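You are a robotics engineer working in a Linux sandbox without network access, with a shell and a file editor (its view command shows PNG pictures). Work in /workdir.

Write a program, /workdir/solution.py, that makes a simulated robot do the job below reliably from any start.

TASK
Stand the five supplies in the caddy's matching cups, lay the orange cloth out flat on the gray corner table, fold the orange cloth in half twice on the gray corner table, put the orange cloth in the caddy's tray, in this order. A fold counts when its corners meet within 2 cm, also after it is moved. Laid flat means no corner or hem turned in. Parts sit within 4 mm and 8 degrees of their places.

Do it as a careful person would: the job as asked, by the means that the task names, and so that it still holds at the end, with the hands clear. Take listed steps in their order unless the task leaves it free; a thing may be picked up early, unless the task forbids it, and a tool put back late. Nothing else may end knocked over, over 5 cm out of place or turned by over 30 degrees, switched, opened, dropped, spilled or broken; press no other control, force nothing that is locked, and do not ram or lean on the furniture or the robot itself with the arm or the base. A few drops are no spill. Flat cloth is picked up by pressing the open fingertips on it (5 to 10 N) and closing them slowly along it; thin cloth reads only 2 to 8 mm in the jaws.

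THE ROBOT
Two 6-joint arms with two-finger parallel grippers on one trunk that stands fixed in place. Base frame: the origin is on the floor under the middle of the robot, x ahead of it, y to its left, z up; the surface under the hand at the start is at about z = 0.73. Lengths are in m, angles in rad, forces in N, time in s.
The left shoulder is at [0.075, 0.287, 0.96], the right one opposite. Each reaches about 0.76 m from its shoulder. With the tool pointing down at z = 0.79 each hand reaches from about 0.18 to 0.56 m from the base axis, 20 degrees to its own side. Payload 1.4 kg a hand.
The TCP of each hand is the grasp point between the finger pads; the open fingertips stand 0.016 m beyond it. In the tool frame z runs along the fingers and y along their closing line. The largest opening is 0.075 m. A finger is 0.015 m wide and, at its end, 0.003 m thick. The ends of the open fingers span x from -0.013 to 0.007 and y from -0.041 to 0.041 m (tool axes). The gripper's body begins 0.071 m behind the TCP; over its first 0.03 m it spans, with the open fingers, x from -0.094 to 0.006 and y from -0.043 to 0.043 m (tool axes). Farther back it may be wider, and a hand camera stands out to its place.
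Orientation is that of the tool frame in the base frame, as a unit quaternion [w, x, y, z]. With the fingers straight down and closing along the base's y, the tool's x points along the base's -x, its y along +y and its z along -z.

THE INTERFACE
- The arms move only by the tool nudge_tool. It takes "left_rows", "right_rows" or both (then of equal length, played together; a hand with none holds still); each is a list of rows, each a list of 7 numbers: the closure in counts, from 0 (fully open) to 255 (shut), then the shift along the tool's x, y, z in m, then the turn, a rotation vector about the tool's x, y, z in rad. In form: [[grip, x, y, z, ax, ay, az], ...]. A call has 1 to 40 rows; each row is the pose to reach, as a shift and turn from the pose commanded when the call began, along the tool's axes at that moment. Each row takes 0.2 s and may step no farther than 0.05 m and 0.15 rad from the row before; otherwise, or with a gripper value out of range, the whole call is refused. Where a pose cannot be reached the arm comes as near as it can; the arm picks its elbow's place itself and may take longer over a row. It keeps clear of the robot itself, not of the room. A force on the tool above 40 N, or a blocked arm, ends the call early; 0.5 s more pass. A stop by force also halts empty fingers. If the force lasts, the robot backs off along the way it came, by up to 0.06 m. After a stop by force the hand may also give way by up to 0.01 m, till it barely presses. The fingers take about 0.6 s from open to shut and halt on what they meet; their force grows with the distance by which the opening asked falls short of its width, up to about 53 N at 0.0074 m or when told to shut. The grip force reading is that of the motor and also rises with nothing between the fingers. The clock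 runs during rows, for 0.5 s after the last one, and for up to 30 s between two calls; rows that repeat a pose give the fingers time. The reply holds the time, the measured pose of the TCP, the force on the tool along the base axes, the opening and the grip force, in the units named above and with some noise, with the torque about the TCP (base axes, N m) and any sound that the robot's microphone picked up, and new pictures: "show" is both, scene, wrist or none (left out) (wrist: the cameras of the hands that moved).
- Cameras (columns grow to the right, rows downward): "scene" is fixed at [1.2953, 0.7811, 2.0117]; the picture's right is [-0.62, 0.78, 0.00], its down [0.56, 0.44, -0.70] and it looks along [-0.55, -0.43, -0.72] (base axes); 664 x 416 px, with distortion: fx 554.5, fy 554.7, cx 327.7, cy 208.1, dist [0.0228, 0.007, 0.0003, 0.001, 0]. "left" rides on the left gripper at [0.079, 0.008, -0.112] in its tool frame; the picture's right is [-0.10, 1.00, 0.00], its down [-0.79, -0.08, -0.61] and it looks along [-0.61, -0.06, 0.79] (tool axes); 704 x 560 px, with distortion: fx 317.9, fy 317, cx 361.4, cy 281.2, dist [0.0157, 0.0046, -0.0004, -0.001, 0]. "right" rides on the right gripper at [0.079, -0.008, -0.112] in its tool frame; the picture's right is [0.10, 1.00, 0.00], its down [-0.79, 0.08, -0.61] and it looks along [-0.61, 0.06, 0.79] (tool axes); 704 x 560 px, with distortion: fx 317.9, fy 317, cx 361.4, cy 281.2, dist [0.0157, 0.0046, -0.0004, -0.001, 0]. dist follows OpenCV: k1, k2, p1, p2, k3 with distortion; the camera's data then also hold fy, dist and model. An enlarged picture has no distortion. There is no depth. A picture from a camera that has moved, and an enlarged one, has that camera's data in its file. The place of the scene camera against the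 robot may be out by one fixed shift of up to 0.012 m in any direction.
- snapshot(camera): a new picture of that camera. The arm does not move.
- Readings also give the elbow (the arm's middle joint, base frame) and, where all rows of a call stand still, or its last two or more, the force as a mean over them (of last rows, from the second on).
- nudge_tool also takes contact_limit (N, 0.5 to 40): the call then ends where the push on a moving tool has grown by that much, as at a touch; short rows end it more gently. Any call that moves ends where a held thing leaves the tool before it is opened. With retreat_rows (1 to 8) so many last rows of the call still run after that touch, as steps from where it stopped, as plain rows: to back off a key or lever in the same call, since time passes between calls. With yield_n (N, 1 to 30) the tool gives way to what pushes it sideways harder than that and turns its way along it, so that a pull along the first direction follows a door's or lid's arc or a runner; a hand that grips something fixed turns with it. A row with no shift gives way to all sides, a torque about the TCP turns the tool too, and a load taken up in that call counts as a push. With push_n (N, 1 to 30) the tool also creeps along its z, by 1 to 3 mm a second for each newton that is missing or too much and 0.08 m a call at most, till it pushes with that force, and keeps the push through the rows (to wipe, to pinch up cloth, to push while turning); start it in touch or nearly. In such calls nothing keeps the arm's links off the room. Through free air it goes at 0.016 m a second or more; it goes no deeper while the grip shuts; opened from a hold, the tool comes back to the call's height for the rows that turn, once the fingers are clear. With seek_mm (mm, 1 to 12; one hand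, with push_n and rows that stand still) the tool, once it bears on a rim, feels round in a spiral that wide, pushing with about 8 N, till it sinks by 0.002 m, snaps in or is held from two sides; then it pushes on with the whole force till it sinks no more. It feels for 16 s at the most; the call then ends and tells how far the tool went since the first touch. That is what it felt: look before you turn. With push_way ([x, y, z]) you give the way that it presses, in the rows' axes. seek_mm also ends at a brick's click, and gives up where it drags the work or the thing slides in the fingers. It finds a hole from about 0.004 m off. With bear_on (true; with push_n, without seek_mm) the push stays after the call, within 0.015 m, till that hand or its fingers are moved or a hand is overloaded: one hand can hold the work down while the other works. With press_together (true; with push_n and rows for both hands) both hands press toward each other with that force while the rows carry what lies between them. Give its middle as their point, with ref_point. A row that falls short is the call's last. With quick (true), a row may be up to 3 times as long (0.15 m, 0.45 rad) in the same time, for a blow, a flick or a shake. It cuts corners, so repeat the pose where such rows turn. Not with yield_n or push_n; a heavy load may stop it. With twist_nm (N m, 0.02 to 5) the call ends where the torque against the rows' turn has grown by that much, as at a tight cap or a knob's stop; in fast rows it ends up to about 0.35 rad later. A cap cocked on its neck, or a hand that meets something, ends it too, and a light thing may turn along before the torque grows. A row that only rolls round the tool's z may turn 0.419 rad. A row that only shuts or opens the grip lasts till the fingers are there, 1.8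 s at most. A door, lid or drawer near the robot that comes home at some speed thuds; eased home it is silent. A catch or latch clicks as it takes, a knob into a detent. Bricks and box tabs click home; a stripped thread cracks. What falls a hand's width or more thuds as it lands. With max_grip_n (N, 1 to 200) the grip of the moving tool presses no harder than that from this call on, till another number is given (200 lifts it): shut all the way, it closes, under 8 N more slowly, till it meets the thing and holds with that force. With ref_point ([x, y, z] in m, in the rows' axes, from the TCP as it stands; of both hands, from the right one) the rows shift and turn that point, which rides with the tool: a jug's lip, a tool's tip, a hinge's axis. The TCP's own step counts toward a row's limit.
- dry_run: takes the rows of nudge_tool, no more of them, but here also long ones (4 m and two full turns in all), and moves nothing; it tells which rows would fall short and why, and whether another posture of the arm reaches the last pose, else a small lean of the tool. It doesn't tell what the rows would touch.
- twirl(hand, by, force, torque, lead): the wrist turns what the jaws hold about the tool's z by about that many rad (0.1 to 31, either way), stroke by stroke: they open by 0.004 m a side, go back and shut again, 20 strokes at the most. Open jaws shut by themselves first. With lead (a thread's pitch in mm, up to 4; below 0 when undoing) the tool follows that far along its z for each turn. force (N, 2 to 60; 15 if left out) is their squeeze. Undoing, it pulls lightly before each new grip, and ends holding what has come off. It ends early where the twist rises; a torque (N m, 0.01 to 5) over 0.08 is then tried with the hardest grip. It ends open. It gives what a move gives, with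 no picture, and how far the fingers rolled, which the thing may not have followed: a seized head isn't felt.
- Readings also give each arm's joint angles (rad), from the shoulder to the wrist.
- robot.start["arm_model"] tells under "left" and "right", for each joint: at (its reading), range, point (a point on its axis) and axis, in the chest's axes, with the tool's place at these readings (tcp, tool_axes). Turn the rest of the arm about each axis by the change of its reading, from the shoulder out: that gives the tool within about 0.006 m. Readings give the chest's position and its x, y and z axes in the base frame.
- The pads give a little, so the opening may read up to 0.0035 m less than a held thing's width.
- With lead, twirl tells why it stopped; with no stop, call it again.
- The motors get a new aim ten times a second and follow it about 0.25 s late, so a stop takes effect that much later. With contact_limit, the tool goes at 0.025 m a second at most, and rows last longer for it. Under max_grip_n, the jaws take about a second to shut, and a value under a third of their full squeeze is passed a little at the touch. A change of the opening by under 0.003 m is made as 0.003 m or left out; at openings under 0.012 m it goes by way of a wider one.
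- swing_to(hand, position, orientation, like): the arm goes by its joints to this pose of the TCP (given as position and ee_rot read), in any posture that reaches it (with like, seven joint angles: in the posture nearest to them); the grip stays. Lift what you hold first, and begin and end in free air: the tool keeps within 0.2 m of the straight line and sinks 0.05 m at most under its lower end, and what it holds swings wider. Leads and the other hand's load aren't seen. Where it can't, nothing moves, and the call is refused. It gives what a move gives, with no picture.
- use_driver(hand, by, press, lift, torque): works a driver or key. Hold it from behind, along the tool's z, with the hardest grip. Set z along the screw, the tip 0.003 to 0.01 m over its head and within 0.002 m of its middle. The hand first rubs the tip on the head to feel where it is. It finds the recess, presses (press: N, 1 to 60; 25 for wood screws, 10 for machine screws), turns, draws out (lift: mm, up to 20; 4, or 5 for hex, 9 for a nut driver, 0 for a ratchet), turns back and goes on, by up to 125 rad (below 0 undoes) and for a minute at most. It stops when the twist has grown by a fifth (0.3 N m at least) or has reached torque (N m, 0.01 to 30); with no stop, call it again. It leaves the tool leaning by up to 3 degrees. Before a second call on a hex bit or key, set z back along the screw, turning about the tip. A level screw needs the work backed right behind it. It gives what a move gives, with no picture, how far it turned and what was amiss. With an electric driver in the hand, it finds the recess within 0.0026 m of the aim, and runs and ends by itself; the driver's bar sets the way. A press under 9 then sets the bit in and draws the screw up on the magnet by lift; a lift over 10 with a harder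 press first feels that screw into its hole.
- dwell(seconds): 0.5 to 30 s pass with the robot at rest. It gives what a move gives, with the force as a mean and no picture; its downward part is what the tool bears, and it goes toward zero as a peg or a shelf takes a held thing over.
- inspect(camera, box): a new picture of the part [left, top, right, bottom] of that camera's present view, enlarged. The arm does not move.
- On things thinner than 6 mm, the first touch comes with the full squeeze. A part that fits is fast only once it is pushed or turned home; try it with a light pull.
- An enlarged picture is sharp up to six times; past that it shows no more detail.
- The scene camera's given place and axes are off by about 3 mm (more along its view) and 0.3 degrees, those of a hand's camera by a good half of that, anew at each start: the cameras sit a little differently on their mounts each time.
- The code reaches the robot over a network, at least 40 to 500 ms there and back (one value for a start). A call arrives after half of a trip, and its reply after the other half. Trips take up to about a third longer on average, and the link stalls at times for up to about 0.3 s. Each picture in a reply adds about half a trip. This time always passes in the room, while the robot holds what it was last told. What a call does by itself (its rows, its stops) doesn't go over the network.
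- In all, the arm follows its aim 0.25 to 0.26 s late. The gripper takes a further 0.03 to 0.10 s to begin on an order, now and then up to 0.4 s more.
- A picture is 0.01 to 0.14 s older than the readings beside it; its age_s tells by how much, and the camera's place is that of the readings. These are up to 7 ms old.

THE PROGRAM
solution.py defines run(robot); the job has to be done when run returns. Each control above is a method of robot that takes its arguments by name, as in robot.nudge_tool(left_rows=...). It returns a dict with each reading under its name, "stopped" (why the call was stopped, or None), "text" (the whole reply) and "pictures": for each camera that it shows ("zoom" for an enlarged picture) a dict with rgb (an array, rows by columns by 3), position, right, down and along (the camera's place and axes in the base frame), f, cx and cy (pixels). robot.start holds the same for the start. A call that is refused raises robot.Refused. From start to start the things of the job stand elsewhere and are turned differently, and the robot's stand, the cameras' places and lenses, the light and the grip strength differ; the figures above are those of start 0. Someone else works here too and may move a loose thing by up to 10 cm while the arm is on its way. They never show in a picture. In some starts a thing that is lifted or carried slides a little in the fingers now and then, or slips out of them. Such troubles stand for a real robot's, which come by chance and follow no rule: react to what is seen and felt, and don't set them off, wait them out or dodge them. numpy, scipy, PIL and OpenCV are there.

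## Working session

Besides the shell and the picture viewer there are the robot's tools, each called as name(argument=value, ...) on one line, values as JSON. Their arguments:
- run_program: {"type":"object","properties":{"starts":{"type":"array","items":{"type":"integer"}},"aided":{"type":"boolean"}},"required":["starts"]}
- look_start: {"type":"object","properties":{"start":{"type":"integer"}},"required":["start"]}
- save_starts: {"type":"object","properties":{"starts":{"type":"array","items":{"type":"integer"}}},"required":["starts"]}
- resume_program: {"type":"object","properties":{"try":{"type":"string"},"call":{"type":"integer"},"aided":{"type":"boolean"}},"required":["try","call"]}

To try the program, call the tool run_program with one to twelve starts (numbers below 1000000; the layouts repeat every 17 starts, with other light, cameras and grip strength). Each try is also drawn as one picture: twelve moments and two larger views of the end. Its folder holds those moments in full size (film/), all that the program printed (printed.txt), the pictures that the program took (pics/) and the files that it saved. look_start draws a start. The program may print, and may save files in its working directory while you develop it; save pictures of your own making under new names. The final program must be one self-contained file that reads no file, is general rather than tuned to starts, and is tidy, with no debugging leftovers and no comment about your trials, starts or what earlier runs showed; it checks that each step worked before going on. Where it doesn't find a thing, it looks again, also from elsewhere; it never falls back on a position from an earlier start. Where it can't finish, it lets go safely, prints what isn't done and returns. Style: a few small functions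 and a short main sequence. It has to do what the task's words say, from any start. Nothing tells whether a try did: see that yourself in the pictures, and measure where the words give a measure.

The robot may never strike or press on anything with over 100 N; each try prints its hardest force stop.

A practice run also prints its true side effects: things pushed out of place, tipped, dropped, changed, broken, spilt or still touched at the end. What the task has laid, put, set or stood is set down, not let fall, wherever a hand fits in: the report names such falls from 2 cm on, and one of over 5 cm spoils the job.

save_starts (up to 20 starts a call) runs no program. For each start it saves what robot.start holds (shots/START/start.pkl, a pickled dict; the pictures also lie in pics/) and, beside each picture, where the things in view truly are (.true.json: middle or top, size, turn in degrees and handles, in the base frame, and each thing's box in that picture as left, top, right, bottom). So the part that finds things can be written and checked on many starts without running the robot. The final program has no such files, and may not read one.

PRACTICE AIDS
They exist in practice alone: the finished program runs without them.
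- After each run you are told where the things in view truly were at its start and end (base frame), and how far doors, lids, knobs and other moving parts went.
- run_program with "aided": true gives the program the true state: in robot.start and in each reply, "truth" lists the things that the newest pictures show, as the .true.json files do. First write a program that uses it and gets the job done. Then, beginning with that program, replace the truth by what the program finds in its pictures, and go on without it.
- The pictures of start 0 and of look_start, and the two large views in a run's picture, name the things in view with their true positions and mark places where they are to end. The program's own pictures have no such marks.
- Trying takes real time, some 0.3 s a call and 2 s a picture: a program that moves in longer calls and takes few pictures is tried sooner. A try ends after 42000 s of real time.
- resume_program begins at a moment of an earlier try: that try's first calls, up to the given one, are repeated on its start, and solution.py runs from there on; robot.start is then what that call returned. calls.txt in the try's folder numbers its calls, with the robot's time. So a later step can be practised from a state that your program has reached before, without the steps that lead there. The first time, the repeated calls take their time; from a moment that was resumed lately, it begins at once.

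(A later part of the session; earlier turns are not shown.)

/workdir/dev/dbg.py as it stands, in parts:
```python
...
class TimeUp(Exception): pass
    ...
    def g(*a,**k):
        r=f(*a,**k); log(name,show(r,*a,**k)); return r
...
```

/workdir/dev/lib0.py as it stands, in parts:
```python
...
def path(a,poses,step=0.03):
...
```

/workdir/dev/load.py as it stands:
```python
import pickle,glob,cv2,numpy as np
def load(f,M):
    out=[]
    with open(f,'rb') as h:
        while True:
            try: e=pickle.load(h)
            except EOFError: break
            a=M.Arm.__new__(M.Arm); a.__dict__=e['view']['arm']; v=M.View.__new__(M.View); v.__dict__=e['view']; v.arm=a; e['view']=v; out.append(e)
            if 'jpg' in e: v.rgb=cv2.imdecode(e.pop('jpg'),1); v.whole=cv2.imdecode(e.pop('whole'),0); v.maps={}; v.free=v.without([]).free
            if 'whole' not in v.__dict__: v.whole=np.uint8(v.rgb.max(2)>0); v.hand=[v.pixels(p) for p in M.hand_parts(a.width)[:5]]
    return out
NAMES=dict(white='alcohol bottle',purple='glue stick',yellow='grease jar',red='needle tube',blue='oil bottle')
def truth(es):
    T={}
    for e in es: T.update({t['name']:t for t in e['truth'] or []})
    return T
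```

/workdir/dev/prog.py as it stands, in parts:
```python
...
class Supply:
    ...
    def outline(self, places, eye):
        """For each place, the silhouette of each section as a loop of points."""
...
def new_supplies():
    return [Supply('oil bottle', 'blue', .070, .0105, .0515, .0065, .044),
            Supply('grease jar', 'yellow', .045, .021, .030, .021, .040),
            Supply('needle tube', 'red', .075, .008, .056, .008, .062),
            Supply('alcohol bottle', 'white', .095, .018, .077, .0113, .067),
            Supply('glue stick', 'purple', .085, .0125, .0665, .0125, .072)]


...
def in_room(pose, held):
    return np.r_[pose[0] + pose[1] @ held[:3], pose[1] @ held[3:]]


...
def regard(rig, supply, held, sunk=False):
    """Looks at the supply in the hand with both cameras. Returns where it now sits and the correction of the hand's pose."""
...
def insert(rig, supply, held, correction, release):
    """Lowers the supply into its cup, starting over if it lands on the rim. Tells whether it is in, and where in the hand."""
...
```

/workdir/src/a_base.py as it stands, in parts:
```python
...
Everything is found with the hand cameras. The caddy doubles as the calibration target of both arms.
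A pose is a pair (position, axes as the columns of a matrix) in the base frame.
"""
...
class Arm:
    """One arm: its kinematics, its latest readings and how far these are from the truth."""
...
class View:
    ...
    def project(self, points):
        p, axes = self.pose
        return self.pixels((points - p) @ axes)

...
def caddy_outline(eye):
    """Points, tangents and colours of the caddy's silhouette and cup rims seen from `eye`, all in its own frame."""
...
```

View /workdir/pics/w1.png

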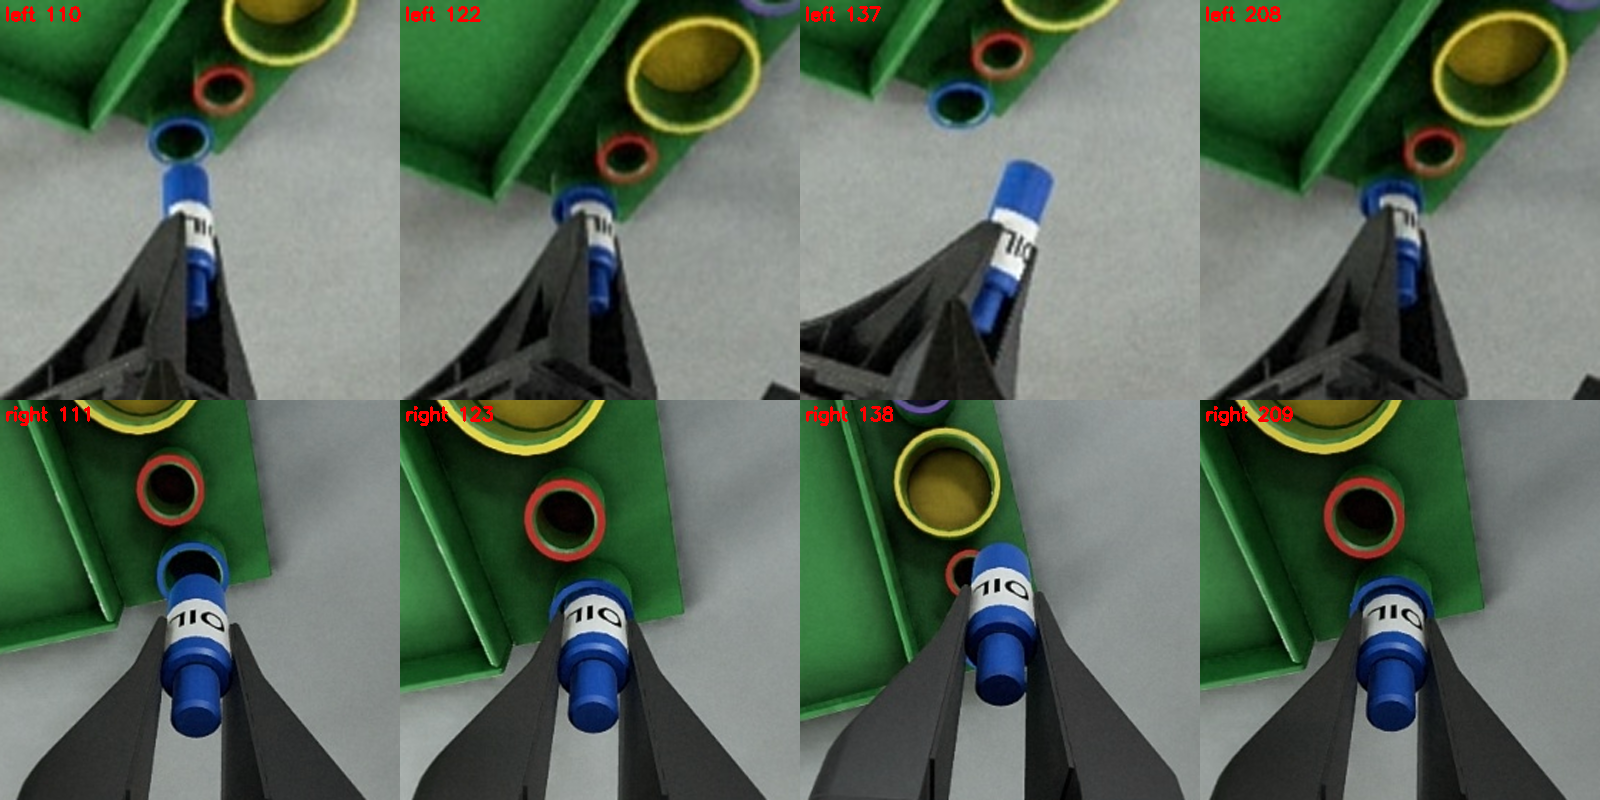

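```bash
cd /workdir
cat dev/exp4.py; cat dev/mock.py; python - <<'E'
import json,glob,numpy as np
for k in range(17):
    T={}
    for f in glob.glob(f'shots/{k}/pics/*.true.json'):
        d=json.load(open(f)); d=d if isinstance(d,list) else d.get('things',d)
        for t in d: T[t['name']]=t
    c=T.get('orange cloth'); g=T.get('green caddy'); tb=[t for n,t in T.items() if 'corner table' in n]
    if k==0: print(list(T)); print(c); print(tb)
    C=np.array(c['own_corners'])[:,:2]; m=C.mean(0); a=np.arctan2(*(C-m).T[::-1]); C=C[np.argsort(a)]
    print(k,(C*1e3).round().astype(int).tolist(),'yaw %.0f'%np.degrees(np.arctan2(*(C[1]-C[0])[::-1])),'caddy',np.round(g['centre'][:2],3),g['yaw'],'edge x %.3f y %.3f'%(tb[0]['centre'][0]-.29,tb[0]['centre'][1]+.71) if tb and 'centre' in tb[0] else '')
E
```

```text
def cloth_outline(view):
    outlines,_=cv2.findContours(np.uint8(view.colour('orange')>.5),cv2.RETR_EXTERNAL,cv2.CHAIN_APPROX_NONE)
    px=max(outlines,key=cv2.contourArea)[:,0].astype(float)
    return view.ground(px,TABLE+.002), sample(cv2.erode(view.free,np.ones((7,7),np.uint8)),px)>0
def quad(P):
    box=cv2.boxPoints(cv2.minAreaRect(np.float32(P[:,:2]*1000)))/1000; c=box.mean(0)
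    u,v=unit(box[1]-box[0]),unit(box[2]-box[1])
    if abs(u[0])<abs(v[0]): u,v=v,u
    u*=np.sign(u[0]); v*=np.sign(v[1])
    return np.array([P[np.argmax(P[:,:2]@(a*u+b*v))] for a,b in((-1,-1),(1,-1),(1,1),(-1,1))])  # NR FR FL NL
def survey(rig,c,name):
    L=rig.left; rig.set_fingers([L],0)
    visit(rig,L,(look_at(c,h,t,.45,.42) for t in(0,.15,-.15,.3) for h in(0,.5,-.5,1,-1)))
    r=rig.play({L:[L.row(L.reading)]},show='wrist'); v=View(L,r['pictures']['left']); keep(v,name)
    C=quad(cloth_outline(v)[0]); print(name,'sides',(1e3*norm(C-np.roll(C,-1,0))).round(),'gaps',gaps(r),'t',r['t'])
    return C
def tip_pose(p,heading,tilt,h=0):
    R=hand_axes(heading,tilt); return level(p,TABLE+h)-R@[.005 if tilt>.1 else -.002,0,FINGERTIP],R
def pinch(rig,S,opening,force=7,rows=10):
    arms=list(S); rig.set_fingers(arms,opening)
    st=rig.move({a:[a.leaned(tip_pose(*S[a],.1)),tip_pose(*S[a],.02)] for a in arms}); rig.settle({a:tip_pose(*S[a],.008) for a in arms},.003,3)
    err=lambda:[(turn(-S[a][1]*UP)@(a.pose[0]-tip_pose(*S[a])[0])*1e3).round().astype(int).tolist() for a in arms]
    rig.move({a:[tip_pose(*S[a],0)] for a in arms},step=.004); e0=err()
    r=rig.press(arms,force); e1=err()
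    r=rig.set_fingers(arms,0,rows); r=rig.set_fingers(arms,0,2)
    print(' pinch',st or '',e0,e1,err(),'F',[r[a.side+'_wrist_force'][2] for a in arms],'w',[a.width for a in arms],end=' ')
    rig.press(arms,-force)
def drape(rig,S,centre,rot,drag,name,H=.18,travel=.21):
    R_,L_=rig.right,rig.left; arms=[R_,L_]; mid=(S[R_][0]+S[L_][0])/2; half=(S[L_][0]-S[R_][0])/2; half=half-unit(half)*.003
    def at(c,r,h): return {a:a.leaned(tip_pose(c+s*turn(r*UP)@half,S[a][1]+r,S[a][2],h)) for a,s in((R_,-1),(L_,1))}
    def go(L,**k):
        st=rig.move({a:[x[a] for x in L] for a in arms},**k)
        if st: print('STOP',st)
    go([at(mid,0,H/2),at(mid,0,H)],step=.02); zoom(rig,mid+[0,0,.05],.25,name+'_up')
    d=unit(np.cross(UP,turn(rot*UP)@half))*drag; st=centre-d*travel
    go([at(mid+(st-mid)*k,rot*k,H) for k in(.25,.5,.75,1,1)],step=.025)
    go([at(st+d*travel*k,rot,h) for k,h in((.3,H-.045),(.9,.025),(1,.01))],step=.015)
    rig.settle(at(centre,rot,.005),.004,1); zoom(rig,centre-d*.07,.2,name+'_down')
    rig.set_fingers(arms,.025,4); go([at(centre+d*.005,rot,.1)],step=.02)
def run(robot):
    k=START//17; rig=Rig(robot); R_,L_=rig.right,rig.left; t0=time.time()
    rig.set_fingers(rig.arms,0); park(rig,L_,R_); calibrate(rig,R_); park(rig,R_); calibrate(rig,L_)
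    C=survey(rig,np.array([.44,.3,TABLE]),'flat')
    a,b=(C[0]+C[1])/2,(C[2]+C[3])/2; v=unit(b-a); h=heading_of(v); inset=.012
    S={R_:(a+v*inset,h,.4),L_:(b-v*inset,h,.1)}
    pinch(rig,S,(.04,.03)[k%2],7); drape(rig,S,np.array([.29,.2,TABLE]),np.pi/2-h,1,'f1')
    park(rig,R_); C=survey(rig,np.array([.36,.2,TABLE]),'one')
    if norm(C[0]-C[1])>.2: return
    force=(7,14,4,22)[k%4]; print('force',force)
    T=[(1,.04,.02,.5,0),(0,.04,.008,.85,0),(1,.07,.02,.15,0),(0,.04,.008,.5,1)] if k<4 else [(0,.06,.015,.5,0),(1,.025,.012,.85,0),(0,.025,.004,.15,0),(1,.04,.012,.5,1)]
    for along,op,inset,f,foldside in T:
        a,b=(C[0],C[3]) if foldside else (C[1],C[2]); n=np.cross(unit(b-a),UP)*(1 if foldside else -1)
        p=a+(b-a)*f+n*inset; hd=heading_of(b-a)-along*np.pi/2
        print('along',along,op,inset,'fold' if foldside else 'open',end=''); pinch(rig,{L_:(p,hd,0)},op,force)
        p0=L_.pose; rig.move({L_:[(p0[0]+.045*UP,p0[1])]}); print(L_.width); zoom(rig,p,.12,'try')
        rig.move({L_:[(p0[0]+.004*UP,p0[1])]}); rig.set_fingers([L_],op,3); rig.move({L_:[(p0[0]+.05*UP,p0[1])]})
    print('real',time.time()-t0)
import pickle,json,glob,numpy as np
from scipy.spatial.transform import Rotation as Ro
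class Refused(Exception): pass
class Mock:
    Refused=Refused
    def __init__(s,k):
        s.start=pickle.load(open(f'/workdir/shots/{k%17}/start.pkl','rb')); s.T={}; s.dry=0
        for f in glob.glob(f'/workdir/shots/{k%17}/pics/*.true.json'): s.T.update({t['name']:t for t in json.load(open(f))['things']})
    def dry_run(s,**k): s.dry+=1; return dict(text='every row is in reach')
['green caddy', 'alcohol bottle', 'glue stick', 'grease jar', 'needle tube', 'oil bottle', 'orange cloth', 'gray corner table', "caddy's tray", 'supplies board', 'teal t-shirt']
{'name': 'orange cloth', 'centre': [0.554, 0.382, 0.731], 'corners': [[0.387, 0.249, 0.731], [0.689, 0.22, 0.731], [0.709, 0.519, 0.714], [0.41, 0.551, 0.731]], 'top_z': 0.732, 'own_corners': [[0.41, 0.551, 0.731], [0.387, 0.249, 0.731], [0.689, 0.22, 0.731], [0.709, 0.519, 0.714]], 'lies_open': 1.0, 'box': [455, 202, 723, 350]}
[{'name': 'gray corner table', 'top': [0.456, -0.085, 0.73], 'size': [1.0, 0.58], 'yaw': -90.0}]
0 [[387, 249], [689, 220], [709, 519], [410, 551]] yaw -5 caddy [ 0.383 -0.144] -97.0 
1 [[461, 155], [751, 246], [655, 532], [365, 441]] yaw 17 caddy [ 0.437 -0.204] -76.0 
2 [[322, 136], [626, 129], [626, 431], [323, 438]] yaw -1 caddy [ 0.367 -0.24 ] -72.0 
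3 [[233, 195], [508, 66], [630, 342], [356, 471]] yaw -25 caddy [ 0.33  -0.234] -78.0 
4 [[411, 197], [714, 177], [728, 479], [425, 499]] yaw -4 caddy [ 0.433 -0.077] -71.0 
5 [[379, 113], [661, 224], [545, 503], [262, 392]] yaw 21 caddy [ 0.367 -0.172] -87.0 
6 [[396, 204], [694, 144], [748, 441], [451, 501]] yaw -11 caddy [ 0.414 -0.076] -111.0 
7 [[315, 163], [619, 172], [604, 474], [301, 465]] yaw 2 caddy [ 0.366 -0.118] -70.0 
8 [[354, 179], [655, 138], [662, 410], [389, 480]] yaw -8 caddy [ 0.349 -0.195] -96.0 
9 [[400, 183], [704, 192], [672, 476], [386, 485]] yaw 2 caddy [ 0.37  -0.129] -68.0 
10 [[330, 190], [633, 217], [600, 517], [298, 491]] yaw 5 caddy [ 0.381 -0.235] -94.0 
11 [[272, 160], [575, 137], [591, 439], [289, 461]] yaw -4 caddy [ 0.324 -0.187] -94.0 
12 [[376, 167], [679, 157], [683, 459], [380, 469]] yaw -2 caddy [ 0.464 -0.186] -77.0 
13 [[364, 125], [664, 77], [705, 376], [405, 424]] yaw -9 caddy [ 0.367 -0.285] -89.0 
14 [[387, 130], [690, 136], [660, 419], [375, 432]] yaw 1 caddy [ 0.348 -0.216] -102.0 
15 [[368, 237], [671, 250], [652, 551], [349, 539]] yaw 2 caddy [ 0.416 -0.181] -91.0 
16 [[422, 223], [718, 291], [645, 584], [350, 516]] yaw 13 caddy [ 0.476 -0.137] -84.0 
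```

```bash
cd /workdir; python - <<'E'
import pickle,numpy as np,cv2
ims=[]
for k in range(17):
    s=pickle.load(open(f'shots/{k}/start.pkl','rb')); p=s['pictures']['scene']
    def px(c):
        d=np.array(c)-p['position']; z=d@p['along']; return [int(p['f']*(d@p['right'])/z+p['cx']),int(p['f']*(d@p['down'])/z+p['cy'])]
    print(k,np.round(p['position'],2),round(p['f']),p['rgb'].shape[:2],px([.4,.22,.73]),px([.38,-.2,.73]))
    im=p['rgb'][...,::-1].copy(); cv2.polylines(im,[np.array([px([x,y,.73]) for x,y in((.25,.07),(.55,.07),(.55,.37),(.25,.37))])],True,(255,0,0),1); cv2.putText(im,str(k),(5,25),0,1,(0,0,255),2); ims.append(cv2.resize(im,(400,250),interpolation=cv2.INTER_AREA))
ims+=[ims[0]*0]*3
cv2.imwrite('pics/scenes.png',np.vstack([np.hstack(ims[i:i+4]) for i in range(0,20,4)]))
E
```

```text
0 [1.3  0.78 2.01] 554 (416, 664) [366, 256] [267, 191]
1 [1.11 0.81 1.55] 554 (416, 664) [380, 268] [270, 188]
2 [0.59 0.74 1.76] 465 (416, 664) [382, 336] [364, 209]
3 [0.94 0.63 1.75] 501 (416, 664) [368, 294] [263, 200]
4 [0.95 0.67 1.82] 477 (416, 664) [364, 263] [273, 176]
5 [0.68 0.74 1.83] 464 (416, 664) [391, 310] [358, 192]
6 [1.05 0.77 1.66] 528 (416, 664) [379, 267] [277, 181]
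7 [1.1  0.25 1.94] 541 (416, 664) [407, 257] [258, 205]
8 [1.37 0.35 2.11] 554 (416, 664) [398, 262] [273, 220]
9 [1.44 0.85 1.76] 554 (416, 664) [380, 264] [276, 209]
10 [1.03 0.32 1.95] 513 (416, 664) [399, 260] [264, 196]
11 [-0.09 -1.16  1.55] 475 (416, 664) [315, 140] [359, 210]
12 [0.95 0.79 1.7 ] 504 (416, 664) [370, 274] [285, 181]
13 [1.14 0.47 1.73] 554 (416, 664) [416, 280] [272, 202]
14 [1.04 0.47 1.81] 534 (416, 664) [385, 282] [251, 203]
15 [0.64 1.04 1.52] 554 (416, 664) [297, 278] [255, 175]
16 [1.09 0.76 1.71] 514 (416, 664) [362, 246] [259, 169]
```

View /workdir/pics/scenes.png

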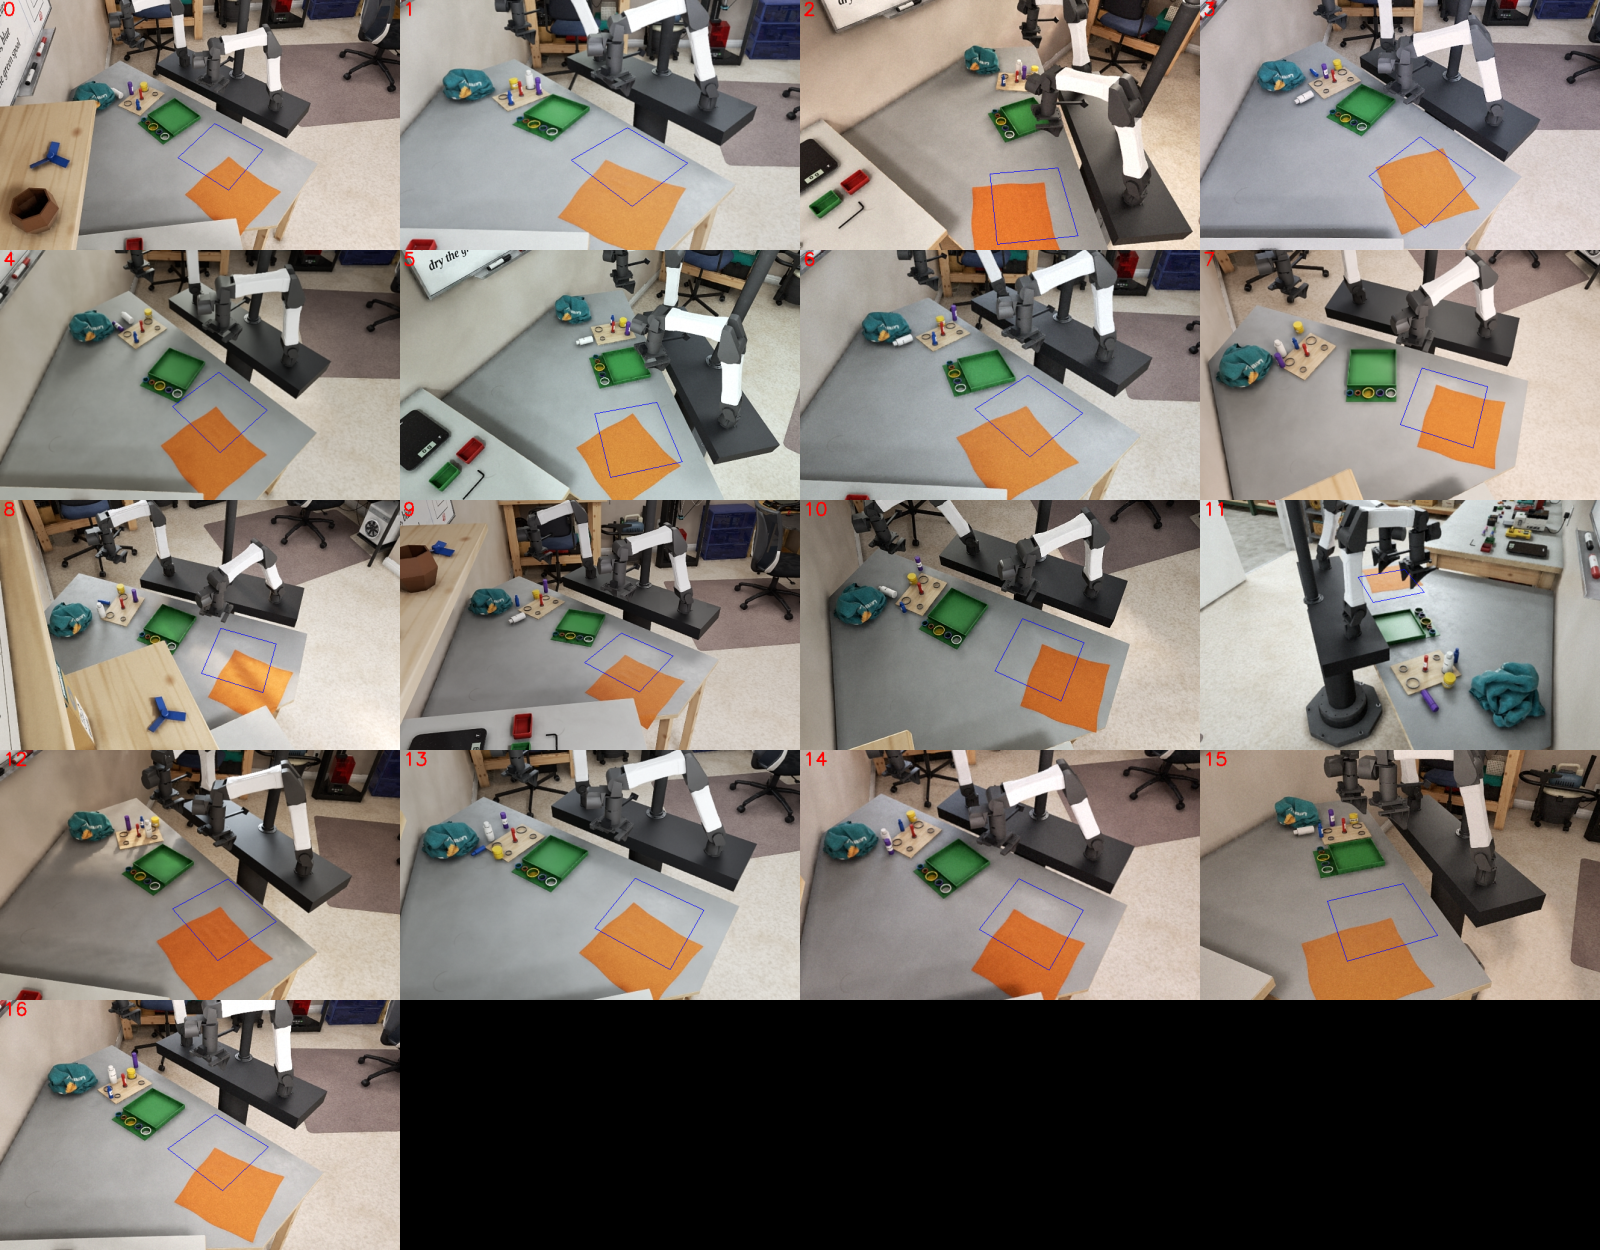

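```bash
cd /workdir; cat > dev/w2.py <<'E'
import sys; sys.path.insert(0,'dev'); import prog as M, numpy as np, cv2
from load import *
run,colour=sys.argv[1:3]; ts=[float(x) for x in sys.argv[3:]]
es=load(f'runs/{run}/views.pkl',M); ims=[]
class R(M.Rig):
    def __init__(s): pass
for t in ts:
    i=min((i for i,e in enumerate(es) if e['view'].arm.side=='right'),key=lambda i:abs(es[i]['t']-t)); eo,el=es[i],es[i-1]
    rig=R(); rig.state=eo['state'].copy(); rig.cov=eo['cov'].copy(); rig.supplies=M.new_supplies(); rig.slots=dict(left=slice(3,15),right=slice(15,27))
    for s,d in zip(rig.supplies,eo['done']): s.done=d
    rig.arms=[]
    for d in eo['arms']:
        a=M.Arm.__new__(M.Arm); a.__dict__=dict(d); a.errors=rig.state[rig.slots[a.side]]; rig.arms.append(a)
    rig.left,rig.right=rig.arms; eo['view'].arm=rig.right; el['view'].arm=rig.left
    rig.look=lambda arm:(eo if arm.side=='right' else el)['view']
    s=[s for s in rig.supplies if s.colour==colour][0]
    held,c=M.regard(rig,s,np.array([0,0,s.grip,0,0,-1.])); place=M.in_room(eo['view'].pose,held); print(held*[1e3,1e3,1e3,57,57,1],c*1e3, el['view'].correction*1e3)
    for e,w in (el,35),(eo,70):
        v=e['view']; c=v.project(place[:3]-[0,0,.02]).astype(int); k=500/(2*w)
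        im=cv2.resize(v.rgb[c[1]-w:c[1]+w,c[0]-w:c[0]+w],(500,500),interpolation=cv2.INTER_CUBIC)[...,::-1].copy()
        o,a=rig.caddy; P=np.array(list(M.caddy_outline((v.eye-o)@a))[0])@a.T+o
        for p in np.r_[v.project(s.outline(place[None],v.eye)).reshape(-1,2),v.project(P)]: cv2.circle(im,tuple(((p-c+w+.5)*k).astype(int).tolist()),2,(255,255,0),-1)
        ims.append(im)
cv2.imwrite('pics/w1.png',np.vstack([np.hstack(ims[0::2]),np.hstack(ims[1::2])]))
E
python dev/w2.py 016_start8 red 186 283 303
```

```text
[-0.8552854  -0.63232284 23.58436429  1.02801102  0.37476846 -0.99981573] [ 0.67599311  1.57395938  0.24006238 -8.85953491  4.79360386 -3.11137537] [-0.17163867 -1.48726167  0.46700728  2.88793799  1.98732071  0.34543895]
[ 0.11243524 -0.39535435 20.50830197  0.37827626  0.21553876 -0.99997083] [ 0.31649527  0.88346682 -0.21639011 -3.44895119  2.08154612 -1.66723695] [ 0.18736353 -0.97214596  0.20134097  1.25238369  2.32997056  0.15561846]
[ 0.2777951  -0.5311345  20.80110469  0.30397101  0.30312228 -0.99997164] [ 0.38290727  0.98803156  0.05180639 -3.11409112  2.85755431 -1.58827711] [ 0.07868963 -1.00335114  0.62531758  1.12471459  2.07033864  0.14870247]
```

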